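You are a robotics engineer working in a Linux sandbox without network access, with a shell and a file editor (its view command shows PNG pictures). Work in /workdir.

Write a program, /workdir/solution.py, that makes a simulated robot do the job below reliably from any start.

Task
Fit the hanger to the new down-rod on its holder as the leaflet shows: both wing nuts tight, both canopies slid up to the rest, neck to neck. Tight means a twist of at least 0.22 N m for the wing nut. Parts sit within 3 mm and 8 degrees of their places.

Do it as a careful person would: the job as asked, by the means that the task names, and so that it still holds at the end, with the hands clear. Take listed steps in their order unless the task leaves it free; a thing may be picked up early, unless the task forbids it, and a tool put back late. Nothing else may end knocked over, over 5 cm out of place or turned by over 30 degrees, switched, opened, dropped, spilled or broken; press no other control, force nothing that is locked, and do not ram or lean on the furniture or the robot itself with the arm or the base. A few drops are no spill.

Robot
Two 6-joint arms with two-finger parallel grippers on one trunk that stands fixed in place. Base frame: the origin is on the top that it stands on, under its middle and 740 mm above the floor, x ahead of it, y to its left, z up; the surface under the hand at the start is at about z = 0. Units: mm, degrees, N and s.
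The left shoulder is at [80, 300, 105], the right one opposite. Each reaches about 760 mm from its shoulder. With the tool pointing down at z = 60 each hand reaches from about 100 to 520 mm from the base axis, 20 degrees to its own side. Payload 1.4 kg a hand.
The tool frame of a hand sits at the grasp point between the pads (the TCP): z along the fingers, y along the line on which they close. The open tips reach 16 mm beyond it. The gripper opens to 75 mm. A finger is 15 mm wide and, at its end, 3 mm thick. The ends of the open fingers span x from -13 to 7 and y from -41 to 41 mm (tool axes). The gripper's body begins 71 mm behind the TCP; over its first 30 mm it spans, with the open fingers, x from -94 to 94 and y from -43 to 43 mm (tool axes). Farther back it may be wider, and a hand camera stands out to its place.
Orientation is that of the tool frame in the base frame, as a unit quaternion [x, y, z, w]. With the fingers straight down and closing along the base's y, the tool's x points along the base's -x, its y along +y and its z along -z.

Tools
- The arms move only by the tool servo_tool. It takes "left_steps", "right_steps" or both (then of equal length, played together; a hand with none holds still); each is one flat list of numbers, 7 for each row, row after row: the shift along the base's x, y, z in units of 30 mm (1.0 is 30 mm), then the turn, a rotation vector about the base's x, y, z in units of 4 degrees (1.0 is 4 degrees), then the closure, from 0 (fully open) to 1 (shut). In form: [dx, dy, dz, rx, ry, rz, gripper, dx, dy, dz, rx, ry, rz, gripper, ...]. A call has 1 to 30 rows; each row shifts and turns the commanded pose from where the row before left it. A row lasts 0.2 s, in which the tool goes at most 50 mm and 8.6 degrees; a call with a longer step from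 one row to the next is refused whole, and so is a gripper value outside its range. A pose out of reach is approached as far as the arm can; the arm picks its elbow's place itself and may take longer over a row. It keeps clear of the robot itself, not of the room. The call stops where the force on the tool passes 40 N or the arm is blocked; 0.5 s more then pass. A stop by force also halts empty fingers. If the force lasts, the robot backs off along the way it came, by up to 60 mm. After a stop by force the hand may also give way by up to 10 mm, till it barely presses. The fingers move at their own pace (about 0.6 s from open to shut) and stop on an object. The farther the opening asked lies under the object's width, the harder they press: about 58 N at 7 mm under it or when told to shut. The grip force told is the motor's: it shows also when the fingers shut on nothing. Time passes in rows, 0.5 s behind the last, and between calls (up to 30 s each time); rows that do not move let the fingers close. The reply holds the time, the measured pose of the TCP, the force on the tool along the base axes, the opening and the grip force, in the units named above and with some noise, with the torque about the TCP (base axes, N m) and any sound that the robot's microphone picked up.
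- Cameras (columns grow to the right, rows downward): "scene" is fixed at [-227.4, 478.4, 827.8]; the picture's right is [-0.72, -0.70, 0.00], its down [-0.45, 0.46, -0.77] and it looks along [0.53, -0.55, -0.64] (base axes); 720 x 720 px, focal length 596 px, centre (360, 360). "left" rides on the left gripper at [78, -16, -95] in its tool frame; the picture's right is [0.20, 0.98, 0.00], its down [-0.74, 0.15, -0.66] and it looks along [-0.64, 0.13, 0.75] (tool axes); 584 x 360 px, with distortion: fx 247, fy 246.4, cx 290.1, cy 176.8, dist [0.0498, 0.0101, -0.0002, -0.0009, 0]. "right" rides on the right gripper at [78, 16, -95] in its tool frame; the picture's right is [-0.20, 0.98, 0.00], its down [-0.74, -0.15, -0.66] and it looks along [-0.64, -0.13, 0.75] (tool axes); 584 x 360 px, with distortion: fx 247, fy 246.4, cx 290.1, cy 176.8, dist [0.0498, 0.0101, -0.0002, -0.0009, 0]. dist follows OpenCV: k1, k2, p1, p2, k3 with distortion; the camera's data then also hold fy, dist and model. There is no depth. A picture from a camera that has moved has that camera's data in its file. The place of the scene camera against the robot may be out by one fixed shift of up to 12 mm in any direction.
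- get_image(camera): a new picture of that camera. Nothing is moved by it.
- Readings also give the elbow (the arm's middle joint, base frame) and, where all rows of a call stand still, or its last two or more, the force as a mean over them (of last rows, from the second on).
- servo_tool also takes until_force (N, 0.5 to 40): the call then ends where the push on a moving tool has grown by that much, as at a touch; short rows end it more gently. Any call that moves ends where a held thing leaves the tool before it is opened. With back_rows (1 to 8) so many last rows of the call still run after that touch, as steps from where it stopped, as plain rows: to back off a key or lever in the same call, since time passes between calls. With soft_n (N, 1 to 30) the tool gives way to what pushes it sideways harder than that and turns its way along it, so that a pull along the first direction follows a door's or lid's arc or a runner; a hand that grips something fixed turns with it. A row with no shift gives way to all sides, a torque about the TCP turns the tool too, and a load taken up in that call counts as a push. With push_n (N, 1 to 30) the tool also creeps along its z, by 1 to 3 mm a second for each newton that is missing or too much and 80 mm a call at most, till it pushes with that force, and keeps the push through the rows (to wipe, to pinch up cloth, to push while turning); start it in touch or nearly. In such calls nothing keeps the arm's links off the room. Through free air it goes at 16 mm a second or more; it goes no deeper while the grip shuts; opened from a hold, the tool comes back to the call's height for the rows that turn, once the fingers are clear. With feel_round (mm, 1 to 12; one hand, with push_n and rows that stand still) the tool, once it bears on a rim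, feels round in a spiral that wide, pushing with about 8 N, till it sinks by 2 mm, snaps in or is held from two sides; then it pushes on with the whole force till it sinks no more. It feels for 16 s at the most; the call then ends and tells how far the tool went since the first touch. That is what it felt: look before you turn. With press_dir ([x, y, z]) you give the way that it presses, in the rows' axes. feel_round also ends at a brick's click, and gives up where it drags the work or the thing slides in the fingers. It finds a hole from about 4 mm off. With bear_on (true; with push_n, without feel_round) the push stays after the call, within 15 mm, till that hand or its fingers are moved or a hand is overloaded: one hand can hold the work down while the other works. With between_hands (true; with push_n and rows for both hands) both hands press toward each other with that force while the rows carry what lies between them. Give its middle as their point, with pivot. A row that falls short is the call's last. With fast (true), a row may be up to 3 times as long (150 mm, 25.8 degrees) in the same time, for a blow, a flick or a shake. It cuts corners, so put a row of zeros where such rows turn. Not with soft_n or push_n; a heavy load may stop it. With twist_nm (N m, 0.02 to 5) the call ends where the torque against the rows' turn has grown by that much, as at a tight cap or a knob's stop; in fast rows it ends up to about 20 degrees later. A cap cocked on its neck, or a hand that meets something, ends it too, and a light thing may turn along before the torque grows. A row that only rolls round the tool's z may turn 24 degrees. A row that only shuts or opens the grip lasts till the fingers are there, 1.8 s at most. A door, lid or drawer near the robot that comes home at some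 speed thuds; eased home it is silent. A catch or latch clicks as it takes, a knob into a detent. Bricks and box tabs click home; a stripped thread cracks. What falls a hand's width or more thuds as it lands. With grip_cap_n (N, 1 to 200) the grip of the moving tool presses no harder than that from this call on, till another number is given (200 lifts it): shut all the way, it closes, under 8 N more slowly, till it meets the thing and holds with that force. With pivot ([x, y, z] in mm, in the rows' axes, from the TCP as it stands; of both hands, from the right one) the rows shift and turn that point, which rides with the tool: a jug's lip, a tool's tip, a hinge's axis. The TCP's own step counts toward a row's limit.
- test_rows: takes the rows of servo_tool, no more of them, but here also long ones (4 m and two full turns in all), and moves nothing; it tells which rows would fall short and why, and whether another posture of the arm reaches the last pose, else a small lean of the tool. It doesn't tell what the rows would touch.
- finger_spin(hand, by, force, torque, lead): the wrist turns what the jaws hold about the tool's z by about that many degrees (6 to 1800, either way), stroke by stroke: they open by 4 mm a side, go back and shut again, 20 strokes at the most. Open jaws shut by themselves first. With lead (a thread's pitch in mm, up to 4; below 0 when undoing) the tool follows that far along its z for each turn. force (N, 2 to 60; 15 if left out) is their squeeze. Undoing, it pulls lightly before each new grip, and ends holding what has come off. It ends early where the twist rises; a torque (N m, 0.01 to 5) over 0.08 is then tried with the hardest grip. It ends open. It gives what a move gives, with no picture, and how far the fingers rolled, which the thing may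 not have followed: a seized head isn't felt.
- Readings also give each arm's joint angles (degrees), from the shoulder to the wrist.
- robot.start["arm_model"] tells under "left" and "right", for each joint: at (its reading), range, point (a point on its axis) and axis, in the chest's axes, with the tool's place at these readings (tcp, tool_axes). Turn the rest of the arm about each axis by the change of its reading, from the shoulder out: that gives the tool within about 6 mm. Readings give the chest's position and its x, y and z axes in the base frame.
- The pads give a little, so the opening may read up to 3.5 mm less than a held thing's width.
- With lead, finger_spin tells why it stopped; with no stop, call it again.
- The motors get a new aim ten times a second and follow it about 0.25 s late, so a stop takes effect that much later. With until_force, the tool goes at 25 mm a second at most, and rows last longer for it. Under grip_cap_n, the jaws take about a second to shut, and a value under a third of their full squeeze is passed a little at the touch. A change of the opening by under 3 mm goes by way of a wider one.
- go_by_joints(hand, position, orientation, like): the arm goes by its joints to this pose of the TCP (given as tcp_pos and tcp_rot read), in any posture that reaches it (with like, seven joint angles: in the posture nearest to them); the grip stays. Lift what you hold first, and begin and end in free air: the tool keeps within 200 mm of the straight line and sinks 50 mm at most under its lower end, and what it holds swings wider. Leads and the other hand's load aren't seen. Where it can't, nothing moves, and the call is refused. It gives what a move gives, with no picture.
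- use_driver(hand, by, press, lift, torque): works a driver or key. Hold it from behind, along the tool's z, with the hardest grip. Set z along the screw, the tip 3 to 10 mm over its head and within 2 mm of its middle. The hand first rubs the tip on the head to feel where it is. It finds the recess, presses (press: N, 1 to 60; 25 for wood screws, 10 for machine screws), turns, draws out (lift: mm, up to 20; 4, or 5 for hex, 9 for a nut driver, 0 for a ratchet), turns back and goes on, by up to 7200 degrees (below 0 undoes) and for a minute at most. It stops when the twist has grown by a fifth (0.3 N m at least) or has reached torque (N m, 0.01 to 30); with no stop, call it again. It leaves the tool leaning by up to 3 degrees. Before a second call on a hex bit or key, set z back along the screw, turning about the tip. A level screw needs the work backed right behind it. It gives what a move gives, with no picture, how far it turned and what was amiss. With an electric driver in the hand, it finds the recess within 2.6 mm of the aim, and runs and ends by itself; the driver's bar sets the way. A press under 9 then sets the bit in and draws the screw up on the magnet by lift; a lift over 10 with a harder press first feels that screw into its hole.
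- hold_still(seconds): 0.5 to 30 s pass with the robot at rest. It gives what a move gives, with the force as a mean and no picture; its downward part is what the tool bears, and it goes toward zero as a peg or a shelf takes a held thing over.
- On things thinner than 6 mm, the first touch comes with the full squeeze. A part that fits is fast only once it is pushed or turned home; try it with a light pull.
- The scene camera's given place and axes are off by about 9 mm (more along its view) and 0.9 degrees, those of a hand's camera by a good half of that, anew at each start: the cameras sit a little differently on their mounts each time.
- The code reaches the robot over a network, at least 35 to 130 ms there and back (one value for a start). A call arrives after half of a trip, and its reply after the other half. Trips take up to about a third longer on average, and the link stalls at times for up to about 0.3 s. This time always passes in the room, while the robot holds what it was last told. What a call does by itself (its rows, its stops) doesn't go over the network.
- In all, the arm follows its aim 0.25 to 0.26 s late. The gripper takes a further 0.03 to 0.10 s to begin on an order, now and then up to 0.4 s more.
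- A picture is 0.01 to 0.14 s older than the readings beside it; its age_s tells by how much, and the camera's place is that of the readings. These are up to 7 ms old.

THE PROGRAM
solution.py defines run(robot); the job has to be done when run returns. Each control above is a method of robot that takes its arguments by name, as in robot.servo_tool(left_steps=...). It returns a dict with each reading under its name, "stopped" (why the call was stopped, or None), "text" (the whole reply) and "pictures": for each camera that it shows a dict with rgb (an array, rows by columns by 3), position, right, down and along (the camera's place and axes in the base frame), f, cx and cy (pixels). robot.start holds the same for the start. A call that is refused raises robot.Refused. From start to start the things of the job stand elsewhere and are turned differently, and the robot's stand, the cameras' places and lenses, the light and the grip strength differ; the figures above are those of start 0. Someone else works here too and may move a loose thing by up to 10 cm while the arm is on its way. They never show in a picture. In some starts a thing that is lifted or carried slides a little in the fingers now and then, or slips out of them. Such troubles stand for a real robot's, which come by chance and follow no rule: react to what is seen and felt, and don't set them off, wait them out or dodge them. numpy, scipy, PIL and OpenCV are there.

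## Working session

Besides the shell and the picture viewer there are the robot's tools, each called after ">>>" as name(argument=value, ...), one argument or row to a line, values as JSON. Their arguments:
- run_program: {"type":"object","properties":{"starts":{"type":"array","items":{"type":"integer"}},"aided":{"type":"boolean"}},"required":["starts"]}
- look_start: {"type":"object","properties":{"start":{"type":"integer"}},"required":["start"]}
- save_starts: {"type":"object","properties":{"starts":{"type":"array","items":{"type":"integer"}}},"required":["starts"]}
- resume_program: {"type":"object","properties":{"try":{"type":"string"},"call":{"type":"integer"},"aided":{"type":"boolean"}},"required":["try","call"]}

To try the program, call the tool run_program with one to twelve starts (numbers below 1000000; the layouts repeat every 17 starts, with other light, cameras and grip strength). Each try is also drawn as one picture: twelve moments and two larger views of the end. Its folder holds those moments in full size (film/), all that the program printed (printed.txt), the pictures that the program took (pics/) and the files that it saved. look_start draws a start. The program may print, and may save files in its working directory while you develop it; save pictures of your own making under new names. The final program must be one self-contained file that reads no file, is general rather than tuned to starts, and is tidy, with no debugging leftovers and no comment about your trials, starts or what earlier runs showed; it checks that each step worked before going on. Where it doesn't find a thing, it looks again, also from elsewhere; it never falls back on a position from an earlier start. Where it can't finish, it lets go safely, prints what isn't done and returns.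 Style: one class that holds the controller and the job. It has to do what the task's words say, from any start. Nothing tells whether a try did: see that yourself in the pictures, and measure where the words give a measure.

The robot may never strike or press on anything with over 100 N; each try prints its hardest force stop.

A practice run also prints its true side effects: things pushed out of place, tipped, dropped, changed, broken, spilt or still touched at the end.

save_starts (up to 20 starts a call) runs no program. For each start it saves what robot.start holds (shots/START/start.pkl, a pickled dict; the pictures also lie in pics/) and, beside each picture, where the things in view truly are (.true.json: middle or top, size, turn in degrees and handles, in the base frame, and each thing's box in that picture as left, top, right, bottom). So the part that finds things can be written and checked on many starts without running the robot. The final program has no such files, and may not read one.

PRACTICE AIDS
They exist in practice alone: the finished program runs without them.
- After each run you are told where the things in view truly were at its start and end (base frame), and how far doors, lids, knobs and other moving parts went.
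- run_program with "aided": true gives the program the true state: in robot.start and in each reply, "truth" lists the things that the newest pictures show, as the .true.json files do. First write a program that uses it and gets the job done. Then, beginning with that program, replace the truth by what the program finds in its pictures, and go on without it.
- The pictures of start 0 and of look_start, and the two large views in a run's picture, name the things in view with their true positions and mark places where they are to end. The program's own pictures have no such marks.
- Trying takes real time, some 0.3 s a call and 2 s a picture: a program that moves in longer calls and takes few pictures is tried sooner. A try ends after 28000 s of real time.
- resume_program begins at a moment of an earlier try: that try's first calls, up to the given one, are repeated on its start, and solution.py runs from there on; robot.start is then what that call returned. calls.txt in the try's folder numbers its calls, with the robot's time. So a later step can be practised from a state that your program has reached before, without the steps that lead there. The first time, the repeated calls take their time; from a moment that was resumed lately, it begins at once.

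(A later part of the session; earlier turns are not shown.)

```bash
cd /workdir && cat src/a_geometry.py src/b_models.py
```

```text
import os

os.environ.setdefault("OPENBLAS_NUM_THREADS", "1")

from types import SimpleNamespace as Record

import cv2
import numpy as np
from scipy.spatial import cKDTree
from scipy.spatial.transform import Rotation

cv2.setNumThreads(1)

# --------------------------------------------------------------------------
# Poses: 4 x 4 matrices, in millimetres and degrees
# --------------------------------------------------------------------------

X, Y, Z = np.eye(3)


def unit(v):
    v = np.asarray(v, float)
    return v / (np.linalg.norm(v, axis=-1, keepdims=True) + 1e-12)


def turn(axis, degrees=1.0):
    """Rotation matrix for the rotation vector axis * degrees."""
    return cv2.Rodrigues(np.radians(np.asarray(axis, float) * degrees))[0]


def turn_of(matrix):
    """Rotation vector in degrees."""
    return np.degrees(Rotation.from_matrix(matrix[..., :3, :3]).as_rotvec())


def turn_onto(a, b):
    """The least rotation that takes direction a to direction b."""
    axis = np.cross(a, b)
    sine = np.linalg.norm(axis)
    if sine < 1e-9:
        return np.eye(3) if np.dot(a, b) > 0 else turn(unit(np.cross(a, [0.3, 0.5, 0.8])), 180)
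    return turn(axis / sine, np.degrees(np.arctan2(sine, np.dot(a, b))))


def angle_between(a, b):
    return np.degrees(np.arccos(np.clip(unit(a) @ unit(b), -1, 1)))


def wrap(angle, period=360.0):
    return (angle + period / 2) % period - period / 2


def heading(v):
    return np.degrees(np.arctan2(v[1], v[0]))


def pose(position=(0, 0, 0), rotation=None):
    result = np.eye(4)
    result[:3, 3] = position
    if rotation is not None:
        result[:3, :3] = rotation
    return result


def inverse(frame):
    return pose(-frame[:3, 3] @ frame[:3, :3], frame[:3, :3].T)


def apply(frame, points):
    return np.asarray(points, float) @ frame[:3, :3].T + frame[:3, 3]


def shifted(frame, shift):
    return pose(frame[:3, 3] + shift, frame[:3, :3])


def turned(frame, rotation, about=None):
    about = frame[:3, 3] if about is None else about
    return pose(about + rotation @ (frame[:3, 3] - about), rotation @ frame[:3, :3])


def nudged(frame, step):
    """Shift by step[:3] and turn about the frame's origin by step[3:], both in the outer axes."""
    return pose(frame[:3, 3] + step[:3], turn(step[3:]) @ frame[:3, :3])


def difference(target, frame):
    """The step with which nudged takes frame to target."""
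    return np.r_[target[:3, 3] - frame[:3, 3], turn_of(target[:3, :3] @ frame[:3, :3].T)]


# --------------------------------------------------------------------------
# The arms: base, shoulder, elbow, wrist pitch, wrist yaw and roll
# --------------------------------------------------------------------------

HANDS = ("left", "right")
ROOTS = {"left": pose((60, 300, 105)), "right": pose((60, -300, 105))}
JOINT_AXES = np.array([Z, Y, Y, Y, X, Z])
JOINT_SPINS = np.cross(np.eye(3), JOINT_AXES[:, None])
JOINT_STEPS = np.array([[0, 0, 0], [20, 0, 0], [0, 0, 264], [-60, 0, 245], [0, 0, 73.6], [0, 0, 0]], float)
WRIST_TO_TOOL = np.array([44.0, 0.0, 166.7])
JOINT_LOW = np.array([-148.0, -88.0, 30.0, -88.0, -88.0, -118.0])
JOINT_HIGH = np.array([148.0, 118.0, 175.0, 88.0, 88.0, 118.0])
LINK_MASSES = ((1, 1.4, (0, 0, 130)), (2, 1.0, (-55, 0, 125)), (3, 0.45, (-20, 0, 60)),
               (4, 0.4, (0, 0, 35)), (5, 0.7, (10, 0, 80)))
DOWN = np.diag([-1.0, 1.0, -1.0])


def link_frames(root, joints):
    """For postures (..., 6): the frames (..., 7, 4, 4) of the six links and, last, of the tool."""
    angles = np.radians(joints)[..., None, None]
    links = np.tile(np.eye(4), np.shape(joints) + (1, 1))
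    links[..., :3, :3] += np.sin(angles) * JOINT_SPINS + (1 - np.cos(angles)) * (JOINT_SPINS @ JOINT_SPINS)
    links[..., :3, 3] = JOINT_STEPS
    frames = [root]
    for joint in range(6):
        frames.append(frames[-1] @ links[..., joint, :, :])
    return np.stack(frames[1:] + [frames[-1] @ pose(WRIST_TO_TOOL)], -3)


def tool_at(root, joints):
    return link_frames(root, joints)[..., -1, :, :]


def joints_for(root, tool):
    """Joint angles for tool poses (..., 4, 4); out of reach, the elbow's angle falls below its range."""
    tool = inverse(root) @ tool
    axes = tool[..., :3, :3]
    wrist = tool[..., :3, 3] - axes @ WRIST_TO_TOOL
    base = np.arctan2(wrist[..., 1], wrist[..., 0])
    cos, sin = np.cos(base)[..., None], np.sin(base)[..., None]
    ahead = cos * axes[..., 0, :] + sin * axes[..., 1, :]
    aside = cos * axes[..., 1, :] - sin * axes[..., 0, :]
    pitch = np.arctan2(ahead[..., 2], axes[..., 2, 2]) % (2 * np.pi)
    yaw = -np.arcsin(np.clip(aside[..., 2], -1, 1))
    roll = np.arctan2(aside[..., 0], aside[..., 1])
    link = JOINT_STEPS[4, 2]
    reach = np.hypot(wrist[..., 0], wrist[..., 1]) - JOINT_STEPS[1, 0] - link * np.sin(pitch)
    height = wrist[..., 2] - link * np.cos(pitch)
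    upper, fore = JOINT_STEPS[2, 2], np.linalg.norm(JOINT_STEPS[3])
    cosine = (reach ** 2 + height ** 2 - upper ** 2 - fore ** 2) / (2 * upper * fore)
    bend = np.arccos(np.clip(cosine, -1, 1))
    shoulder = np.arctan2(reach, height) - np.arctan2(fore * np.sin(bend), upper + fore * np.cos(bend))
    elbow = bend + np.arctan2(-JOINT_STEPS[3, 0], JOINT_STEPS[3, 2])
    return np.degrees(np.stack([base, shoulder, elbow, pitch - shoulder - elbow, yaw, roll], -1))


def joint_margin(joints):
    return np.minimum(joints - JOINT_LOW, JOINT_HIGH - joints).min(-1)


def gravity_torques(joints):
    frames = link_frames(np.eye(4), joints)
    axes = np.einsum("...ijk,ik->...ij", frames[..., :6, :3, :3], JOINT_AXES)
    torques = np.zeros(np.shape(joints))
    for link, mass, middle in LINK_MASSES:
        levers = (frames[..., link, :3, :] @ np.r_[middle, 1])[..., None, :] - frames[..., :6, :3, 3]
        torques[..., :link + 1] += mass * 9.81e-3 * np.cross(levers, axes)[..., :link + 1, 2]
    return torques


# --------------------------------------------------------------------------
# Meshes of convex quadrilaterals
# --------------------------------------------------------------------------

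MAT, WOOD, STEEL, BRASS, RUBBER, BROWN, HAND, OTHER = range(8)


def loft(rings, material):
    """The surface through closed rings that run anticlockwise, from the bottom outwards and up."""
    rings = np.asarray(rings, float)
    ahead = np.roll(rings, -1, 1)
    quads = np.stack([rings[:-1], ahead[:-1], ahead[1:], rings[1:]], 2)
    normals = unit(np.cross(quads[..., 2, :] - quads[..., 0, :], quads[..., 3, :] - quads[..., 1, :]))
    ends = np.concatenate([np.stack([rings[1:-1], ahead[1:-1]], 2), np.stack([rings[:-1], rings[1:]], 2)])
    sides = np.concatenate([np.stack([normals[:-1], normals[1:]], 2),
                            np.stack([np.roll(normals, 1, 1), normals], 2)])
    ends, sides = ends.reshape(-1, 2, 3), sides.reshape(-1, 2, 3)
    bent = (sides[:, 0] * sides[:, 1]).sum(1) < 0.9999
    quads, normals = quads.reshape(-1, 4, 3), normals.reshape(-1, 3)
    return Record(quads=quads, normals=normals, materials=np.full(len(quads), material),
                  edges=ends[bent], sides=sides[bent])


def joined(*meshes):
    return Record(**{name: np.concatenate([vars(mesh)[name] for mesh in meshes]) for name in vars(meshes[0])})


def placed(mesh, frame):
    axes = frame[:3, :3].T
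    return Record(quads=apply(frame, mesh.quads), normals=mesh.normals @ axes, materials=mesh.materials,
                  edges=apply(frame, mesh.edges), sides=mesh.sides @ axes)


def ring(outline, z):
    return np.c_[outline, np.full(len(outline), z)]


def circle(radius, count, start=0.0):
    angles = np.radians(start + np.arange(count) * 360.0 / count)
    return radius * np.c_[np.cos(angles), np.sin(angles)]


def lathe(profile, material, count=24, start=0.0):
    """The body of revolution about z of a profile of (radius, z) pairs."""
    return loft([ring(circle(radius, count, start), z) for radius, z in profile], material)


def tube(outer, inner, low, high, material, count=24):
    profile = [(inner, low), (outer, low), (outer, high), (inner, high), (inner, low), (outer, low)]
    return lathe(profile, material, count)


def prism(bottom, top, material):
    """The convex body between two quadrilaterals."""
    bottom, top = np.asarray(bottom, float), np.asarray(top, float)
    mesh = loft([bottom * 0 + bottom.mean(0), bottom, top, top * 0 + top.mean(0)], material)
    keep = [0, 4, 5, 6, 7, 8]
    mesh.quads, mesh.normals, mesh.materials = mesh.quads[keep], mesh.normals[keep], mesh.materials[keep]
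    mesh.quads[0], mesh.quads[-1] = bottom[::-1], top
    return mesh


def box(x0, x1, y0, y1, z0, z1, material=WOOD):
    outline = np.array([[x0, y0], [x1, y0], [x1, y1], [x0, y1]])
    return prism(ring(outline, z0), ring(outline, z1), material)
# --------------------------------------------------------------------------
# Solids (boxes and upright cylinders) for clearance checks
# --------------------------------------------------------------------------


def block(x0, x1, y0, y1, z0, z1, frame=np.eye(4), is_round=False):
    """One row: middle, axes, half sizes and whether it is round about its z."""
    low, high = np.array([x0, y0, z0], float), np.array([x1, y1, z1], float)
    return np.r_[apply(frame, (low + high) / 2), frame[:3, :3].T.ravel(), np.abs(high - low) / 2, is_round][None]


def drum(radius, low, high, frame=np.eye(4)):
    return block(-radius, radius, -radius, radius, low, high, frame, True)


def moved(solids, frame):
    axes = solids[:, 3:12].reshape(-1, 3, 3) @ frame[:3, :3].T
    return np.c_[apply(frame, solids[:, :3]), axes.reshape(-1, 9), solids[:, 12:]]


def distances(solids, points):
    """Signed distances (solids, points)."""
    axes = solids[:, 3:12].reshape(-1, 3, 3).astype(np.float32)
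    local = np.abs(axes @ points.T.astype(np.float32) - axes @ solids[:, :3, None].astype(np.float32))
    is_round = solids[:, 15] > 0
    local[is_round, 0] = np.hypot(local[is_round, 0], local[is_round, 1])
    local[is_round, 1] = -1e3
    local -= solids[:, 12:15, None].astype(np.float32)
    return np.sqrt((np.maximum(local, 0) ** 2).sum(1)) + np.minimum(local.max(1), 0)


def beads(start, end, radius, count):
    return np.c_[np.linspace(start, end, count), np.full(count, radius)]


# --------------------------------------------------------------------------
# The gripper, in the tool's frame
# --------------------------------------------------------------------------

TIP = 16.0
OPEN = 75.0
# Sections of a finger: z, front x, back x, inner and outer face from the jaw's plane.
FINGER = np.array([[-56, 6.2, -86.0, 4.3, 24.0], [-44, 5.8, -63.0, 3.2, 20.9], [-32, 5.8, -47.9, 1.9, 15.9],
                   [-20, 5.7, -36.5, 1.1, 10.8], [-8, 5.4, -25.2, 0.0, 6.8], [4, 5.55, -15.9, 0.0, 4.7],
                   [12, 5.4, -9.1, 0.0, 3.4], [TIP, 5.1, -4.6, 0.0, 2.8]])
BODY_BALLS = np.concatenate([
    beads([-84, -36, -78], [-4, -36, -78], 16, 4), beads([-84, 36, -78], [-4, 36, -78], 16, 4),
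    beads([-84, 0, -78], [-4, 0, -78], 16, 4), beads([-44, 0, -105], [-44, 0, -175], 36, 3),
    [[-80, 0, -105, 22]], beads([0, 0, -135], [55, 0, -115], 15, 3)])
LINK_BALLS = ((1, beads([0, 0, 170], [0, 0, 264], 48, 3)), (2, beads([-60, 0, 40], [-60, 0, 245], 42, 5)),
              (3, beads([-40, 0, 10], [0, 0, 74], 42, 3)))


def finger_mesh(width):
    fingers = []
    for side in (-1, 1):
        rings = []
        for z, front, back, inner, outer in FINGER:
            low, high = sorted((side * (width / 2 + inner), side * (width / 2 + outer)))
            rings.append(ring([[back, low], [front, low], [front, high], [back, high]], z))
        fingers.append(loft(rings + [rings[-1] * 0 + rings[-1].mean(0)], HAND))
    return joined(*fingers)


def gripper_mask(view, tool, width):
    """Where the gripper covers its own camera's picture."""
    mask = np.zeros(view.rgb.shape[:2], np.uint8)
    roots = [box(-60, 8, *sorted((side * width / 2, side * (width / 2 + 27))), -68, -47) for side in (-1, 1)]
    for quad in project(view, apply(tool, joined(finger_mesh(width), *roots).quads)):
        cv2.fillConvexPoly(mask, np.round(quad.clip(-2000, 2000) * 8).astype(np.int32), 1, shift=3)
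    mask[int(project(view, apply(tool, [[-5, -40, -60], [-5, 40, -60]]))[:, 1].min()) - 12:] = 1
    return cv2.dilate(mask, cv2.getStructuringElement(cv2.MORPH_ELLIPSE, (5, 5)))


def finger_balls():
    """Balls (x, y from the jaw's plane, z, radius) over one finger."""
    balls = []
    for z in (TIP, 13, 10, 6, 2, -3, -9, -16, -24, -33, -44, -56, -64):
        front, back, inner, outer = (np.interp(z, FINGER[:, 0], column) for column in FINGER.T[1:])
        count = int((front - back) / (4 + (TIP - z) / 5)) + 2
        balls += [beads([back, y, z], [front, y, z], max(0, -z - 3) / 16, count) for y in (inner, outer)]
    return np.concatenate(balls)


FINGER_BALLS = finger_balls()


def gripper_balls(hand, width):
    finger = FINGER_BALLS + [0, width / 2, 0, 0]
    camera = [[85, -18 if hand == "left" else 18, -103, 20]]
    return np.concatenate([finger, finger * [1, -1, 1, 1], BODY_BALLS, camera])


# --------------------------------------------------------------------------
# The bench, in a frame on the table under the holder's outer pocket
# --------------------------------------------------------------------------

PITCH = 64.0
HOLDER_TOP = 40.0
POCKET_DEPTH = 5.5
REST_END = -221.0


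def plate_with_hole(x, y0, y1, low, high, hole, floor, material):
    """A block of half width x with an upright hole down to the floor; the hole's outline starts towards +x."""
    middle, count = hole.mean(0), len(hole)
    corners = np.array([[x, middle[1]], [x, y1], [-x, y1], [-x, middle[1]], [-x, y0], [x, y0], [x, middle[1]]])
    marks = np.round(np.array([0, 0.14, 0.36, 0.5, 0.64, 0.86, 1]) * count)
    rim = np.stack([np.interp(np.arange(count), marks, column) for column in corners.T], 1)
    rings = [ring(hole, low), ring(rim, low), ring(rim, high), ring(hole, high), ring(hole, floor)]
    return loft(rings + [ring(rim, low) if floor == low else ring(hole * 0 + middle, floor)], material)


def bench_models():
    """The mesh and the solids of the holder, the tray, the racks, the peg board and the leaflet's stand."""
    boxes = [(-26, 26, -207, -92, 0, 8), (-26, 26, REST_END, -207, 0, 43), (-174.8, 70, 86.1, 236.1, 0, 8),
             (-143, -127, -214, 46, 0, 3), (-168.3, -152.5, -505, -315, 0, 3), (65, 78, -632, -448, 0, 77.5)]
    meshes = [plate_with_hole(26, low, high, 0, HOLDER_TOP, circle(9, 6) + [0, y], HOLDER_TOP - 0.1, WOOD)
              for y, low, high in ((0, -32, 26), (-PITCH, -92, -32))]
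    meshes[0].materials[-6:] = OTHER
    solids = [block(-26, 26, -92, 26, 0, HOLDER_TOP)]
    for side in (-1, 1):
        boxes += [(*sorted((side * 10.5, side * 20)), REST_END, -207, 43, 54),
                  (-166.8, -133, 157.1 + side * 38, 165.1 + side * 38, 8, 16),
                  (-179.3, -141.5, -418 + side * 95.4, -402 + side * 95.4, 0, 8)]
        boxes += [(x, x + 7.6, -418 + side * 95.4, -402 + side * 95.4, 8, 16) for x in (-179.3, -149.1)]
        boxes += [(-151, -119, -88 + side * y, -80 + side * y, 0, 12) for y in (48, 92)]
        cup, peg = pose((39.5, 161.1 + side * 38, 0)), pose((65, -540 + side * 54, 52), turn(Y, -81))
        meshes += [placed(tube(12, 8.8, 8, 11.5, WOOD, 16), cup),
                   placed(lathe([(8.5, 0), (8.5, 56), (0, 56)], WOOD, 16), peg)]
        solids += [drum(12, 0, 11.5, cup), drum(9, 0, 57, peg)]
    solids += [block(*sizes) for sizes in boxes]
    solids += [block(-4, 60, -215, 215, 0, 305, LEAFLET), block(59, 275, -380, 66, 58, 80),
               block(66, 275, -365, -325, 0, 60), block(66, 275, 11, 51, 0, 60),
               block(270, 400, -1200, 1200, 0, 900), block(195, 275, -1200, 1200, 142, 182),
               block(240, 275, -1200, 1200, 180, 900), block(15, 275, 340, 1200, 0, 170)]
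    return joined(*meshes, *[box(*sizes) for sizes in boxes]), np.concatenate(solids)


LEAFLET = pose((66, -157, 76), turn(Y, 21))
BENCH_MESH, BENCH_SOLIDS = bench_models()
ROBOT_SOLIDS = np.concatenate([drum(55, 0, 60), block(-120, 35, -35, 35, 0, 1000)]
                              + [drum(60, 0, 150, pose((60, y, 0))) for y in (-300, 300)]
                              + [block(20, 100, y - 102, y + 102, 0, 5) for y in (-300, 300)])
```

```bash
cd /workdir && cat src/c_vision.py src/d_planning.py
```

```text
# --------------------------------------------------------------------------
# Pictures and the edges of meshes in them
# --------------------------------------------------------------------------


def lens_of(picture):
    return Record(focal=np.array([picture["f"], picture.get("fy", picture["f"])], float),
                  centre=np.array([picture["cx"], picture["cy"]], float),
                  warp=np.array(picture.get("dist", np.zeros(5)), float), size=picture["rgb"].shape[1::-1])


def camera_of(picture):
    axes = np.array([picture["right"], picture["down"], picture["along"]], float).T
    return pose(picture["position"], Rotation.from_matrix(axes).as_matrix())


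def to_pixels(lens, local):
    """Pixels of points given in the camera's frame."""
    flat = local[..., :2] / np.maximum(local[..., 2:], 1.0)
    k1, k2, p1, p2, k3 = lens.warp
    x, y = flat[..., 0], flat[..., 1]
    square = np.minimum(x * x + y * y, 4.0)
    scale = 1 + square * (k1 + square * (k2 + square * k3))
    warped = np.stack([x * scale + 2 * p1 * x * y + p2 * (square + 2 * x * x),
                       y * scale + 2 * p2 * x * y + p1 * (square + 2 * y * y)], -1)
    return warped * lens.focal + lens.centre - 0.5


def project(view, points):
    return to_pixels(view.lens, (np.asarray(points, float) - view.camera[:3, 3]) @ view.camera[:3, :3])


def rays_of(lens, pixels):
    """Directions (x, y, 1) in the camera's frame."""
    matrix = np.array([[lens.focal[0], 0, lens.centre[0] - 0.5], [0, lens.focal[1], lens.centre[1] - 0.5], Z])
    pixels = np.asarray(pixels, float)
    flat = cv2.undistortPointsIter(pixels.reshape(-1, 1, 2), matrix, lens.warp, None, None, (1, 12, 0))
    return np.c_[flat.reshape(-1, 2), np.ones(len(flat))].reshape(pixels.shape[:-1] + (3,))


def in_frame(lens, pixels, border=3):
    return ((pixels >= border) & (pixels < np.array(lens.size) - 1 - border)).all(-1)


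def sample(image, pixels, method=cv2.INTER_LINEAR):
    """The image's values at pixels (rows, columns, 2)."""
    pixels = pixels.astype(np.float32)
    return cv2.remap(image, pixels[..., 0], pixels[..., 1], method, borderMode=cv2.BORDER_REPLICATE)


def cast(scene, rays):
    """For rays (x, y, 1) from the origin of the scene's frame: the depth of the first face and its index."""
    facing = np.einsum("ij,ij->i", scene.normals, scene.quads[:, 0])
    flat = scene.quads[..., :2] / np.maximum(scene.quads[..., 2:], 1e-3)
    low, high = rays[:, :2].min(0), rays[:, :2].max(0)
    faces = np.flatnonzero((facing < 0) & (scene.quads[..., 2].max(1) > 0)
                           & (flat.max(1) >= low).all(1) & (flat.min(1) <= high).all(1))
    depth, first = np.full(len(rays), np.inf), np.full(len(rays), -1)
    if len(faces):
        quads, directions = scene.quads[faces], rays.astype(np.float32)
        walls = unit(np.cross(np.roll(quads, -1, 1), quads)).astype(np.float32)
        inside = directions @ walls[:, 0].T >= -1e-6
        for corner in range(1, 4):
            inside &= directions @ walls[:, corner].T >= -1e-6
        ray, face = np.nonzero(inside)
        face = faces[face]
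        along = facing[face] / np.minimum(np.einsum("ij,ij->i", scene.normals[face], rays[ray]), -1e-9)
        order = np.argsort(-along)
        depth[ray[order]], first[ray[order]] = along[order], face[order]
    return depth, first


def outline(view, mesh, frame, around=None, spacing=3.0, border=3):
    """Visible points on the mesh's edges, each with its normal in the picture and what lies on either side."""
    to_camera = inverse(view.camera)
    body = placed(mesh, to_camera @ frame)
    front = np.einsum("ijk,ik->ij", body.sides, body.edges[:, 0]) < 0
    crease = np.einsum("ij,ij->i", body.sides[:, 0], body.sides[:, 1]) < 0.82
    edges = np.flatnonzero(((front[:, 0] != front[:, 1]) | (crease & front.all(1)))
                           & (body.edges[..., 2].min(1) > 15))
    ends = to_pixels(view.lens, body.edges[edges])
    counts = np.minimum(np.linalg.norm(ends[:, 1] - ends[:, 0], axis=1), 600) / spacing
    counts = np.diff(np.floor(np.r_[0, np.cumsum(counts)] + 0.5)).astype(int)
    edge = np.repeat(edges, counts)
    share = (np.arange(len(edge)) - np.repeat(np.cumsum(counts) - counts, counts) + 0.5) / np.repeat(counts, counts)
    step = body.edges[edge, 1] - body.edges[edge, 0]
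    local = body.edges[edge, 0] + share[:, None] * step
    pixels = to_pixels(view.lens, local)
    keep = np.flatnonzero(in_frame(view.lens, pixels, border))
    if view.hidden is not None and len(keep) and border > 0:
        keep = keep[sample(view.hidden, pixels[None, keep], cv2.INTER_NEAREST)[0] == 0]
    if not len(keep):
        return None
    edge, share, step, local, pixels = edge[keep], share[keep], step[keep], local[keep], pixels[keep]
    tangent = unit(to_pixels(view.lens, local + 0.05 * unit(step)) - pixels)
    normals = np.c_[tangent[:, 1], -tangent[:, 0]]
    scene = body if around is None else joined(body, placed(around, to_camera))
    rays = local / local[:, 2:]
    aside = np.c_[normals / view.lens.focal, np.zeros(len(rays))]
    depth, face = (a.reshape(3, -1) for a in cast(scene, np.concatenate([rays, rays - aside, rays + aside])))
    materials = np.r_[scene.materials, MAT][face[1:]]
    facing = np.r_[scene.normals, [to_camera[:3, 2]]][face[1:]]
    with np.errstate(invalid="ignore"):
        jump = ~(np.abs(depth[1] - depth[2]) < 5)
    folded = (facing[0] * facing[1]).sum(1) < 0.85
    seen = (depth[0] > local[:, 2] - 0.6) & (face[1:].max(0) >= 0) & ((materials[0] != materials[1]) | folded | jump)
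    if not seen.any():
        return None
    points = mesh.edges[edge, 0] + share[:, None] * (mesh.edges[edge, 1] - mesh.edges[edge, 0])
    return Record(points=points[seen], pixels=pixels[seen], normals=normals[seen], materials=materials.T[seen],
                  edge=edge[seen], share=share[seen], weight=elbow_room(pixels[seen], normals[seen], spacing))


def elbow_room(pixels, normals, spacing):
    """A weight for each point of an outline: low where another edge runs too close beside it to be told apart."""
    a, b = cKDTree(pixels).query_pairs(2.5 + spacing / 2, output_type="ndarray").T
    apart = np.abs(((pixels[a] - pixels[b]) * normals[a]).sum(1))
    crowded = (np.abs((normals[a] * normals[b]).sum(1)) > 0.97) & (apart > 0.6) & (apart < 2.8)
    weight = np.ones(len(pixels))
    weight[np.r_[a[crowded], b[crowded]]] = 0.15
    return weight


def profiles(view, line, reach):
    """The colours across the outline in steps of half a pixel, and those steps."""
    steps = np.arange(-2 * reach - 4, 2 * reach + 4.5) / 2
    across = line.pixels[:, None] + steps[:, None] * line.normals[:, None]
    along = (line.normals @ [[0, 1], [-1, 0]])[:, None]
    colours = sum(sample(view.rgb, across + k * along, cv2.INTER_CUBIC).astype(np.float32) for k in (-0.8, 0, 0.8))
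    return cv2.GaussianBlur(colours / 3, (5, 1), 1.0), steps


REDNESS = np.array([0, 1, 0, 1, 0, 1, 0, 0])


def find_edges(view, line, reach):
    """For each point of the outline: how far along its normal the picture's edge lies, and how clear it is."""
    colours, steps = profiles(view, line, reach)
    slope = colours[:, 2:] - colours[:, :-2]
    red, green, blue = slope.transpose(2, 0, 1)
    strength = np.sqrt((red + green + blue) ** 2 / 9 + 2 * (red - green) ** 2 + (green - blue) ** 2)
    expected = REDNESS[line.materials[:, 1]] - REDNESS[line.materials[:, 0]]
    expected = expected * (line.materials.min(1) == MAT)
    warmth = (colours[..., 0] - colours[..., 1]) / (colours.mean(2) + 20)
    change = expected[:, None] * (warmth[:, 8:] - warmth[:, :-8])
    likely = np.where(expected[:, None] != 0, np.clip(change / 0.12, 0.02, 1), 1.0)
    before, middle, after = strength[:, 2:-4], strength[:, 3:-3], strength[:, 4:-2]
    clarity = middle / (colours.mean(2)[:, 4:-4] * 0.04 + 3)
    score = np.where((middle >= before) & (middle > after), clarity / (1 + clarity / 4), 0) * likely
    best = (score * np.exp(-0.5 * (steps[4:-4] / (0.7 * reach)) ** 2)).argmax(1)
    rows = np.arange(len(best))
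    a, b, c = before[rows, best], middle[rows, best], after[rows, best]
    offsets = steps[4:-4][best] + 0.25 * np.clip((c - a) / np.maximum(2 * b - a - c, 1e-6), -1, 1)
    return offsets, np.clip((score[rows, best] - 0.5) / 1.5, 0, 1)


def edge_jacobian(view, line, points, pivot):
    """How the outline moves along its normals as its points shift (mm) and turn (degrees) about the pivot."""
    pixels = project(view, points)
    slope = np.stack([((project(view, points + 0.1 * axis) - pixels) * line.normals).sum(1) / 0.1
                      for axis in np.eye(3)], 1)
    return np.c_[slope, np.radians(np.cross(points - pivot, slope))]


def edge_field(view, blur):
    """The direction of the picture's edges as a doubled angle, of length 1 on a clear edge, spread by blur pixels."""
    if blur not in view.fields:
        if 0 not in view.fields:
            colours = cv2.GaussianBlur(view.rgb.astype(np.float32), (0, 0), 0.8)
            floor = (colours.mean(2) * 0.025 + 1.5) ** 2
            mixed = cv2.transform(colours, np.array([[1 / 3, 1 / 3, 1 / 3], [1.4, -1.4, 0], [0, 1, -1]]))
            dx, dy = (cv2.Sobel(mixed, -1, k, 1 - k, scale=1 / 8) for k in (1, 0))
            xx, xy, yy = (dx * dx).sum(2), (dx * dy).sum(2), (dy * dy).sum(2)
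            peak = cv2.dilate(xx + yy, np.ones((3, 3)))
            view.fields[0] = np.dstack([xx - yy, 2 * xy]) / (peak + floor)[..., None]
            if view.hidden is not None:
                view.fields[0][view.hidden > 0] = 0
        if blur:
            view.fields[blur] = cv2.GaussianBlur(view.fields[0], (0, 0), blur) * np.hypot(1, blur)
    return view.fields[blur]


def edge_scores(view, points, normals, blur):
    """How well edges run through the points (trials, count, 3) across these normals, for each point."""
    pixels = project(view, points)
    field = sample(edge_field(view, blur), pixels)
    doubled = np.stack([normals[..., 0] ** 2 - normals[..., 1] ** 2, 2 * normals[..., 0] * normals[..., 1]], -1)
    return np.minimum((field * doubled).sum(-1), 1) * in_frame(view.lens, pixels, 1)


def lattice(*axes):
    return np.stack(np.meshgrid(*axes, indexing="ij"), -1).reshape(-1, len(axes))


def subset(line, keep):
    return Record(**{name: values[keep] for name, values in vars(line).items()})


# --------------------------------------------------------------------------
# Fitting poses. A spread is a matrix (6, n) that takes n unit errors to a step of the pose.
# --------------------------------------------------------------------------


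def spread_of(*sizes):
    return np.diag(np.array(sizes, float))


def trial_scores(views, lines, frame, steps, blur):
    """The number of outline points that lie on edges, for each step away from the frame."""
    rotations = Rotation.from_rotvec(np.radians(steps[:, 3:])).as_matrix() @ frame[:3, :3]
    scores = np.zeros(len(steps))
    for view, line in zip(views, lines):
        if line is not None:
            points = line.points.astype(np.float32) @ rotations.transpose(0, 2, 1).astype(np.float32)
            scores += edge_scores(view, points + (frame[:3, 3] + steps[:, :3])[:, None], line.normals, blur).sum(1)
    return scores


def search(views, lines, frame, spread, blurs, count=1500):
    """The errors within the spread with which the outlines match the edges best, by narrowing random trials."""
    chance = np.random.default_rng(0)
    basis = np.linalg.svd(spread, full_matrices=False)[2]
    trials = chance.normal(0, 1.2, (2 * count, len(basis)))
    for stage, blur in enumerate(blurs):
        scores = trial_scores(views, lines, frame, trials @ basis @ spread.T, blur)
        scores *= 1 - 0.004 * (trials ** 2).sum(1)
        best = trials[np.argsort(-scores)[:count // (25 * (stage + 1))]]
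        pairs = best[chance.integers(len(best), size=(3, count))]
        trials = np.r_[best, pairs[0] + 0.25 * (pairs[1] - pairs[2])
                       + chance.normal(0, 0.12 / (stage + 1), pairs[0].shape)]
    return best[0] @ basis


def fit(views, mesh, frame, spread, reaches=(4, 2, 2), around=None, errors=None, spacing=3.0, keep=None):
    """Bring the mesh's outline onto the edges in the views, near the frame within the spread."""
    errors = np.zeros(spread.shape[1]) if errors is None else errors
    firmness, support, total = np.eye(len(errors)), 0.0, 0
    for reach in reaches:
        current = nudged(frame, spread @ errors)
        found = []
        for view, own in zip(views, mesh if isinstance(mesh, list) else [mesh] * len(views)):
            line = outline(view, own, current, around, spacing)
            if line is not None and keep is not None:
                line = subset(line, keep(line)) if keep(line).any() else None
            if line is not None:
                slopes = edge_jacobian(view, line, apply(current, line.points), current[:3, 3])
                found.append((slopes @ spread, *find_edges(view, line, reach), line.weight))
        if not found:
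            break
        slopes, offsets, clarity, room = (np.concatenate(column) for column in zip(*found))
        step = np.zeros(len(errors))
        for tolerance in np.maximum(reach * np.array([0.7, 0.5, 0.35, 0.25, 0.25]), 0.7):
            weights = room * clarity / (1 + ((offsets - slopes @ step) / tolerance) ** 2) ** 2 * spacing / 3
            firmness = np.eye(len(errors)) + (slopes.T * weights) @ slopes
            step = np.linalg.solve(firmness, slopes.T @ (weights * offsets) - errors)
        errors = errors + step
        support, total = (room * clarity * (np.abs(offsets - slopes @ step) < 0.9)).sum(), room.sum()
    doubt = np.linalg.inv(firmness)
    return Record(frame=nudged(frame, spread @ errors), errors=errors, doubt=doubt, support=support, total=total,
                  share=support / max(total, 1), spread=spread @ np.linalg.cholesky(doubt))


def find_bench(view):
    """Where the bench stands in the frame of this distant view's camera pose."""
    best = (-np.inf, None)
    for y in np.arange(-500, 501, 125):
        for yaw in (-8, -4, 0, 4, 8):
            frame = pose((450, y, 0), turn(Z, yaw))
            line = outline(view, BENCH_MESH, frame, spacing=6, border=-100)
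            if line is not None:
                steps = lattice(np.arange(-100, 101, 6), np.arange(-63, 64, 6), *[[0]] * 4)
                scores = trial_scores([view], [line], frame, steps, 2)
                best = max(best, (scores.max(), shifted(frame, steps[scores.argmax(), :3])), key=lambda pair: pair[0])
    spread = spread_of(6, 6, 8, 0.6, 0.6, 1.2)
    errors = search([view], [outline(view, BENCH_MESH, best[1], spacing=5)], best[1], spread, (2, 1, 1), 600)
    return fit([view], BENCH_MESH, best[1], spread, (3, 2, 2), errors=errors)
# --------------------------------------------------------------------------
# Clearance and paths
# --------------------------------------------------------------------------


def carried(frames, balls):
    """The middles of balls that ride with frames: (frames, balls, 3)."""
    return balls[:, :3] @ frames[:, :3, :3].transpose(0, 2, 1) + frames[:, None, :3, 3]


def gaps_to(solids, points, radii, beyond=40.0):
    """For each set of balls its least distance to the solids, up to beyond."""
    gaps = np.full(len(points), beyond)
    middles = points.mean(1)
    spans = (np.linalg.norm(points - middles[:, None], axis=2) + radii).max(1)
    near = distances(solids, middles) < spans + beyond
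    for solid, sets in zip(solids[:, None], near):
        if sets.any():
            found = distances(solid, points[sets].reshape(-1, 3)).reshape(-1, len(radii))
            gaps[sets] = np.minimum(gaps[sets], (found - radii).min(1))
    return gaps


def clearance(root, joints, balls, solids, floor=0.0):
    """The least gap of the arm and the tool's balls to the solids and the floor, for each posture."""
    frames = link_frames(root, np.atleast_2d(joints))
    low = balls[:, 2] > -30
    arm = np.concatenate([carried(frames[:, link], link_balls) for link, link_balls in LINK_BALLS], 1)
    groups = [(carried(frames[:, 6], balls[part]), balls[part, 3]) for part in (low, ~low)]
    groups.append((arm, np.concatenate([link_balls[:, 3] for _, link_balls in LINK_BALLS])))
    gaps = [np.minimum(gaps_to(solids, points, radii), (points[..., 2] - radii).min(1) - floor)
            for points, radii in groups]
    own = gaps_to(arm_solids(frames[0], upper_only=True), *groups[1]) if len(frames) == 1 else gaps[0]
    return np.min(gaps + [own], 0)


def arm_solids(frames, upper_only=False):
    solids = [block(-40, 40, -50, 50, -40, 300, frames[1])]
    if not upper_only:
        solids += [block(-100, 35, -50, 50, -40, 285, frames[2]), block(-80, 45, -60, 60, -40, 110, frames[3]),
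                   block(-100, 105, -65, 65, -200, TIP, frames[6])]
    return np.concatenate(solids)


def through(postures, step=2.5):
    """Postures in small steps along straight lines in joint space."""
    path = [np.array(postures[:1])]
    for start, end in zip(postures, postures[1:]):
        count = int(np.abs((end - start) * [1, 1, 1, 0.6, 0.6, 0.35]).max() / step) + 1
        path.append(np.linspace(start, end, count + 1)[1:])
    return np.concatenate(path)


def free_path(root, start, goal, balls, solids, wanted=25.0):
    """A path in joint space that keeps the wanted gap, or near its ends the gap that these have; else None."""
    ends = np.minimum(clearance(root, [start, goal], balls, solids) - 1, wanted)
    chance = np.random.default_rng(0)
    for attempt in range(150):
        if attempt < 7:
            lift = np.array([0, -4.0 * attempt, 0, 0, 0, 0])
            vias = [start + lift, goal + lift]
        else:
            spread = np.array([8, 14, 14, 16, 10, 15]) * (0.5 + attempt / 100)
            vias = [start + share * (goal - start) + chance.normal([0, -20, 8, 0, 0, 0], spread)
                    for share in np.sort(chance.uniform(-0.2, 1.2, 2)).clip(0, 1)]
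            first, last = chance.normal([0, -4, 1, 0, 0, 0], [1.5, 2, 2, 2, 0, 0], (2, 6))
            vias = [start + first, *vias, goal + last]
        path = through([start, *np.clip(vias, JOINT_LOW + 3, JOINT_HIGH - 3), goal] if attempt else [start, goal])
        places = tool_at(root, path)[:, :3, 3]
        need = np.minimum(ends[:, None] + 0.2 * np.linalg.norm(places - places[[0, -1], None], axis=2), wanted).min(0)
        need -= np.abs(need) * 0.5 * min(1, attempt // 20 / 4)
        if all((clearance(root, path[k::4], balls, solids) >= need[k::4]).all() for k in (2, 0, 1, 3) if k < len(path)):
            return path
    return None


def between(start, end, count):
    """Poses along the straight line from start, which is left out, to end."""
    step = difference(end, start)
    return np.array([nudged(start, step * (k + 1) / count) for k in range(count)])
```

```bash
cd /workdir && cat src/e_job.py probe.py fake.py an/common.py an/replay.py solution.py
```

```text
# --------------------------------------------------------------------------
# The controller and the job
# --------------------------------------------------------------------------

DEAD_BAND = np.array([0.2, 0.25, 0.3, 0.6, 0.6, 1.2])
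BASE_PLAY = 0.12
WRIST_PLAY = np.array([0, 0, 0, 0.2, 0.2, 0])
# An arm's errors: joint offsets, give under gravity, passing slack, camera mount, foot (height and tilt).
OFFSETS, GIVE, SLACK, MOUNT, FOOT = slice(0, 6), slice(6, 12), slice(12, 18), slice(18, 24), slice(24, 27)
USUAL_ERRORS = np.r_[np.zeros(6), 0, 0.035, 0.07, 0.15, 0.2, 0, np.zeros(12), -1, 0, -0.6]
ERROR_SIZES = np.r_[1.6, 1.6, 1.8, 2.8, 2.6, 2.8, 0.001, 0.015, 0.05, 0.12, 0.15, 0.1,
                    0.11, 0.07, 0.08, 0.09, 0.09, 0.12, 0.5, 0.4, 0.6, 0.2, 0.2, 0.2, 2, 0.3, 0.4]
STAND_SIZES = np.array([16.0, 16.0, 0.8])


class Trouble(Exception):
    """A step did not work as meant."""


class HangerFitter:
    """All poses are kept in the bench's frame; only readings and aims are in the robot's base frame."""

    def __init__(self, robot):
        self.robot = robot
        self.errors = np.r_[np.zeros(3), USUAL_ERRORS, USUAL_ERRORS]
        self.sizes = np.r_[STAND_SIZES, ERROR_SIZES, ERROR_SIZES]
        self.doubt = np.diag(self.sizes ** 2)
        self.arms = {}
        for k, hand in enumerate(HANDS):
            reading = self.reading_in(robot.start, hand)
            self.arms[hand] = Record(
                name=hand, index=3 + len(ERROR_SIZES) * k + np.arange(len(ERROR_SIZES)), aim=reading, closure=0.0,
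                joints=joints_for(ROOTS[hand], reading), play=0.0, load=None, calibrated=False,
                given_mount=inverse(reading) @ camera_of(robot.start["pictures"][hand]), mount=None)
        self.note(robot.start)
        self.things = []

    # ---- where the arms truly are ----

    @staticmethod
    def reading_in(reply, hand):
        return pose(reply[hand + "_tcp_pos"], Rotation.from_quat(reply[hand + "_tcp_rot"]).as_matrix())

    def note(self, reply):
        self.reply = reply
        for hand, arm in self.arms.items():
            self.note_pose(arm, self.reading_in(reply, hand))
            arm.width = reply[hand + "_gripper_width"]
            arm.force = np.array(reply[hand + "_contact_force"])

    def note_pose(self, arm, reading):
        """Take a new reading; what was known of the joints' slack fades as they move."""
        joints = joints_for(ROOTS[arm.name], reading)
        keep = np.ones(len(self.errors))
        keep[arm.index[SLACK]] = np.exp(-np.abs(joints - arm.joints).max() / 25 - np.abs(joints - arm.joints) / 8)
        self.errors *= keep
        self.doubt = self.doubt * np.outer(keep, keep) + np.diag((1 - keep ** 2) * self.sizes ** 2)
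        arm.play = np.clip(arm.play + joints[0] - arm.joints[0], -BASE_PLAY, BASE_PLAY)
        arm.joints, arm.reading = joints, reading

    def root(self, arm, errors=None):
        errors = self.errors if errors is None else errors
        height, roll, pitch = errors[arm.index[FOOT]]
        stand = pose((*errors[:2], height), turn(Z, errors[2]))
        return stand @ ROOTS[arm.name] @ pose(rotation=turn([roll, pitch, 0]))

    def joint_errors(self, arm, joints, errors=None):
        own = (self.errors if errors is None else errors)[arm.index]
        torques = gravity_torques(joints)
        return own[OFFSETS] + own[GIVE] * torques + own[SLACK] + WRIST_PLAY * np.tanh(torques / 0.15)

    def posture(self, arm, errors=None):
        return arm.joints + self.joint_errors(arm, arm.joints, errors) - arm.play * np.eye(6)[0]

    def tool(self, arm, errors=None):
        return tool_at(self.root(arm, errors), self.posture(arm, errors))

    def mount(self, arm, errors=None):
        return nudged(arm.mount, (self.errors if errors is None else errors)[arm.index[MOUNT]])

    def picture(self, arm):
        picture = self.robot.get_image(camera=arm.name)["pictures"][arm.name]
        self.note_pose(arm, camera_of(picture) @ inverse(arm.given_mount))
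        return Record(rgb=picture["rgb"], lens=lens_of(picture), camera=None, hidden=None, fields={}, width=arm.width)

    def find_mount(self, arm, views):
        """Where the camera sits on the gripper, from the fingers in views at several openings."""
        def rim(line):
            return (line.materials[:, 0] != line.materials[:, 1]) & (line.points[:, 2] > -45)

        shifts, scores = lattice(*[np.arange(-15, 15.1, 1.5)] * 3), 0
        for view in views:
            view.camera = arm.given_mount
            line = outline(view, finger_mesh(view.width), np.eye(4))
            line = subset(line, rim(line) & (line.points[:, 2] > -25))
            scores = scores + edge_scores(view, line.points - shifts[:, None], line.normals, 3).sum(1)
        centre = pose(arm.given_mount[:3, 3])
        found = fit(views, [placed(finger_mesh(view.width), inverse(centre)) for view in views], centre,
                    spread_of(4, 4, 4, 0.3, 0.3, 0.3), (5, 3, 2, 2), keep=lambda line: rim(
                        Record(materials=line.materials, points=apply(centre, line.points))),
                    errors=np.r_[-shifts[scores.argmax()] / 4, 0, 0, 0])
        arm.mount = centre @ inverse(found.frame) @ arm.given_mount
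        return found.share

    def place_camera(self, arm, view):
        """Set the view's camera from the readings, and improve it and the arm's errors from the bench's edges."""
        view.camera = self.mount(arm)
        view.hidden = gripper_mask(view, np.eye(4), view.width)
        camera = view.camera = self.tool(arm) @ self.mount(arm)
        slopes = np.zeros((6, len(self.errors)))
        for k in (0, 1, 2, *arm.index):
            errors = self.errors + 0.01 * np.eye(len(self.errors))[k]
            slopes[:, k] = difference(self.tool(arm, errors) @ self.mount(arm, errors), camera) / 0.01
        factor = np.linalg.cholesky(self.doubt)
        spread = -np.c_[slopes @ factor, spread_of(0.15, 0.15, 0.15, 0.04, 0.04, 0.04)]
        centre = pose(camera[:3, 3])
        mesh, around, errors = placed(BENCH_MESH, inverse(centre)), self.scenery(arm, view, bench=False), None
        vague = np.linalg.norm(spread[:3]) + 4.3 * np.linalg.norm(spread[3:]) > 8
        if vague:
            line = outline(view, mesh, centre, spacing=8, border=-40)
            if line is not None:
                errors = search([view], [line], centre, spread, (8, 6, 4, 3, 2))
        found = fit([view], mesh, centre, spread, (6, 4, 2, 2) if vague else (4, 2), around, errors, spacing=4)
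        view.anchored = found.share > 0.5 and found.support > (120 if vague else 20)
        if view.anchored:
            self.errors = self.errors + factor @ found.errors[:-6]
            self.doubt = factor @ found.doubt[:-6, :-6] @ factor.T
            view.camera = nudged(camera, -spread @ found.errors)
        view.tool = view.camera @ inverse(self.mount(arm))
        view.found = found
        return view

    def scenery(self, arm, view, bench=True):
        return BENCH_MESH if bench else None
import sys; sys.path.insert(0,'/workdir')
from lib import *
import pickle,json,glob,os,re,time
np.set_printoptions(linewidth=200,suppress=True,precision=2)
LS=[-150,150,-250,150,150,50,0,-450,50,150,-400,-100,-100,150,47,-250,51]
def start_no(): return int(re.search(r'start(\d+)',os.getcwd()).group(1))
def truth_of(k):
    T={}
    for f in glob.glob(f'/workdir/shots/{k%17}/pics/*.true.json'):
        for t in json.load(open(f))['things']: T[(t['name'],tuple(t['centre']))]=t
    return list(T.values())
class Probe(HangerFitter):
    n=0; log=[]
    def send(s,hand,aims,still=0,**o):
        q0=joints_for(hand,s.arms[hand].reading); ok=super().send(hand,aims,still,**o); a=s.arms[hand]
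        s.log.append((hand,q0,joints_for(hand,a.aim),joints_for(hand,a.reading),a.force,len(aims),still)); return ok
    def shot(s,h,tag=''):
        r=s.robot.get_image(camera=h); d=dict(r['pictures'][h]); d['state']={k:v for k,v in s.reply.items() if k not in('pictures','truth','text')}
        d['cam']=h; d['truth']=r.get('truth'); d['tag']=tag; d['aim']=s.arms[h].aim if h in HANDS else None
        pickle.dump(d,open('s%03d.pkl'%s.n,'wb')); s.n+=1
import sys,pickle,os,numpy as np,time
sys.path.insert(0,'/workdir')
from lib import *
class Fake:
    def __init__(s,k):
        s.start=pickle.load(open(f'/workdir/shots/{k}/start.pkl','rb')); s.r=dict(s.start); s.rows=0
        s.p={h:pose(s.r[h+'_tcp_pos'],Rotation.from_quat(s.r[h+'_tcp_rot']).as_matrix()) for h in HANDS}
    def servo_tool(s,**k):
        for h in HANDS:
            for r in np.reshape(k.get(h+'_steps',[]),(-1,7)):
                assert np.linalg.norm(r[:3])*30<=50 and np.linalg.norm(r[3:6])*4<=8.6
                s.p[h]=nudged(s.p[h],np.r_[r[:3]*30,r[3:6]*4]); s.rows+=1; s.r[h+'_gripper_width']=75*(1-r[6])
            s.r[h+'_tcp_pos']=s.p[h][:3,3]; s.r[h+'_tcp_rot']=Rotation.from_matrix(s.p[h][:3,:3]).as_quat()
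        s.r['stopped']=None; s.r['text']=''; return dict(s.r)
    def get_image(s,camera): return dict(pictures={camera:{}})
if __name__=='__main__':
    k=int(sys.argv[1]); d=f'/workdir/tmp/fake_start{k}'; os.makedirs(d,exist_ok=True); os.chdir(d); import solution; r=Fake(k); solution.run(r); print(r.rows,'rows')
import sys; sys.path.insert(0,'/workdir'); sys.path.insert(0,'/workdir/tmp')
import build; open('/workdir/lib.py','w').write(build.source())
from lib import *
from mont import mont
import pickle,glob,time,json,re
np.set_printoptions(linewidth=200,suppress=True,precision=2)
LS=[-150,150,-250,150,150,50,0,-450,50,150,-400,-100,-100,150,47,-250,51]
NOM=pickle.load(open('/workdir/an/fing.pk','rb'))[2]
def load(run,pat='s*.pkl'):
    V=[]
    for f in sorted(glob.glob(f'/workdir/runs/{run}/{pat}')):
        p=pickle.load(open(f,'rb'))
        if p['cam']=='scene': continue
        h=p['cam']; s=p['state']
        v=Record(hand=h,rgb=p['rgb'],lens=lens_of(p),given=camera_of(p),camera=camera_of(p),hidden=None,fields={},name=f.split('/')[-1][:-4],run=run,width=s[h+'_gripper_width'],tool=pose(s[h+'_tcp_pos'],Rotation.from_quat(s[h+'_tcp_rot']).as_matrix()),tag=p.get('tag'),truth=p.get('truth'),aim=p.get('aim'))
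        v.q=joints_for(ROOTS[h],v.given@inverse(NOM[h])); V.append(v)
    return V
def draw(view,lines,scale=2,crop=None,col=(0,255,255),gamma=1):
    im=view.rgb[...,::-1]; x0,y0,x1,y1=crop or (0,0,*view.lens.size)
    im=cv2.resize(cv2.getRectSubPix(np.ascontiguousarray(im),(int(x1-x0),int(y1-y0)),(x0+(int(x1-x0)-1)/2,y0+(int(y1-y0)-1)/2)),None,fx=scale,fy=scale,interpolation=cv2.INTER_CUBIC)
    if gamma!=1: im=(255*(im/255.)**gamma).astype(np.uint8)
    for k,l in enumerate(lines):
        if l is None: continue
        px=l.pixels if hasattr(l,'pixels') else l
        for p in (px-[x0,y0]+0.5)*scale-0.5: cv2.circle(im,(int(np.clip(p[0],-1e4,1e4)*16),int(np.clip(p[1],-1e4,1e4)*16)),12,[col,(255,0,255),(0,0,255),(255,255,0)][k%4],-1,cv2.LINE_AA,4)
    return im
def calibrated(name='cal2.pk'):
    V,XS,D,PL=pickle.load(open('/workdir/an/'+name,'rb'))
    return V,XS,D,PL
def rgb_of(v):
    if v.rgb is None:
        v.rgb=pickle.load(open(f'/workdir/runs/{v.run}/{v.name}.pkl','rb'))['rgb']; c=v.camera; v.camera=v.mount; v.hidden=gripper_mask(v,np.eye(4),v.width); v.camera=c; v.fields={}
    return v
def seeing(V,p,border=15):
    p=np.array(p,float); out=[]
    for v in V:
        d=(p-v.camera[:3,3])@v.camera[:3,2]
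        if d>20 and in_frame(v.lens,project(v,p),border): out.append((d,v))
    for d,v in sorted(out,key=lambda t:t[0]):
        px=project(v,p).astype(int)
        if not rgb_of(v).hidden[max(0,px[1]-border):px[1]+border,max(0,px[0]-border):px[0]+border].any(): yield v
def zoom(v,p,r,lines=(),size=195,gamma=.7):
    px=project(v,np.array(p,float)); s=max(4,int(r*v.lens.focal[0]/((p-v.camera[:3,3])@v.camera[:3,2]))); return draw(v,lines,size/(2*s),(px[0]-s,px[1]-s,px[0]+s,px[1]+s),gamma=gamma)
from itertools import islice
from common import *
class Tape:
    def __init__(s,run):
        s.P=[pickle.load(open(f,'rb')) for f in sorted(glob.glob(f'/workdir/runs/{run}/s*.pkl'))]; s.k=int(run.split('start')[1]); s.start=pickle.load(open(f'/workdir/shots/{s.k%17}/start.pkl','rb'))
    def get_image(s,camera): return dict(pictures={camera:s.cur})
def replay(run):
    t=Tape(run); s=HangerFitter(t); p=t.P[0]; v=Record(rgb=p['rgb'],lens=lens_of(p),camera=camera_of(p),hidden=None,fields={})
    s.errors[:3]=[-455.5+50*(t.k%17==10)+8,-LS[t.k%17]-157-8,0]; V=[]; rep=[]
    def pic(p):
        t.cur=p; s.note(p['state']); v=s.picture(s.arms[p['cam']]); v.tag=p['tag']; v.truth=p['truth']; v.hand=p['cam']; v.run=run; v.name='s%03d'%[id(x) for x in t.P].index(id(p)); return v
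    for h in HANDS:
        P=[p for p in t.P if p['cam']==h]; a=s.arms[h]
        if not P: continue
        sh=s.find_mount(a,[pic(p) for p in P if p['tag']=='fingers'])
        for p in P[3:]:
            v=pic(p); C=s.tool(a)@s.mount(a); s.place_camera(a,v); v.mount=s.mount(a); V.append(v); tip=difference(v.tool,C@inverse(v.mount)); rep.append(np.r_[v.anchored,v.found.share,tip])
    rep=np.array(rep); print(run,'mount',round(sh,2),'ok',rep[:,0].mean().round(2),'share',np.median(rep[:,1]).round(2),'innov',1.48*np.median(np.abs(rep[rep[:,0]>0,2:]),0),s.errors[:3])
    for v in V: v.rgb=v.hidden=None; v.fields={}; v.stand=pose((*s.errors[:2],0),turn(Z,s.errors[2]))
    return V
if __name__=='__main__':
    V=sum([replay(f'008_start{k}') for k in (17,18,19,23,24,31)],[]); pickle.dump((V,0,0,0),open('cal3.pk','wb'))
import sys; sys.path.insert(0,'/workdir')
from probe import *
def run(robot):
    s=Probe(robot); k=start_no(); L=LS[k%17]; rng=np.random.default_rng(k)
    s.bench=pose((455.5-50*(k%17==10),L+157,0)); T=[t for t in truth_of(k) if 'size' in t and 'leaflet' not in t['name'] and 'plug' not in t['name']]
    for t in T: s.things.append(drum(max(t['size'][:2])/2*(1 if 'rod' not in t['name'] else 0.1)+(14 if 'canopy' in t['name'] else 0),0,t['foot_top_z'][1],pose((*t['centre'][:2],0))))
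    s.shot('scene')
    for h in HANDS:
        a=s.arms[h]; home=s.tool(h); balls=gripper_balls(h,75)
        for g in (.5,.8,1,0):
            a.closure=g; s.send(h,[],4); s.shot(h,'fingers')
        def view(P,dist):
            for tries in range(400):
                b=heading(P-SHOULDER[h]); R=turn(Z,b)@turn(Y,-rng.uniform(-8,35))@turn(X,rng.normal(0,12))@turn(Z,rng.uniform(-100,100))@DOWN
                C=R@a.mount[:3,:3]; ray=unit([rng.uniform(-.35,.35),rng.uniform(-.45,.05),1]); c=P-C@ray*rng.uniform(*dist)
                t=pose(c,C)@inverse(a.mount); q=joints_for(h,t)
                if joint_margin(q)>3 and np.abs(link_frames(h,q)[-1]-t).max()<.1 and clearance(h,q,balls,s.obstacles(h))[0]>28: return t
        pts=[(apply(s.bench,p),(150,230),'fix') for p in [(0,-30,39)]*10+[(0,-200,40)]*4+[(-130,160,8),(30,160,8),(-133,0,8),(-133,-150,8),(-158,-310,8),(-158,-490,8),(60,-535,50),(70,20,40),(70,-340,40)]*2]
        pts+=[(np.array(t['centre']),(140,200),t['name']) for t in T for _ in range(2)]
        V=[(view(p,d),tag) for p,d,tag in pts if np.linalg.norm((p-SHOULDER[h])[:2])<600]; V=[v for v in V if v[0] is not None]
        print(h,len(V),'views')
        while V:
            q=s.posture(h); i=np.argmin([np.abs((joints_for(h,v[0])-q)*[1.5,1,1,1,1,.5]).max()+rng.uniform(0,15) for v in V]); t,tag=V.pop(i)
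            try: s.travel(h,t,32,still=4)
            except Trouble as e:
                print(e)
                if 'stopped' in str(e): print(s.reply['text']); return
                continue
            print(tag,difference(t,s.tool(h))); s.shot(h,tag)
        s.travel(h,pose((200,300*(1 if h=='left' else -1)*1.5,200),turn(Z,45 if h=='left' else -45)@turn(Y,-10)@DOWN))
    s.shot('scene'); pickle.dump(s.log,open('log.pk','wb'))
```

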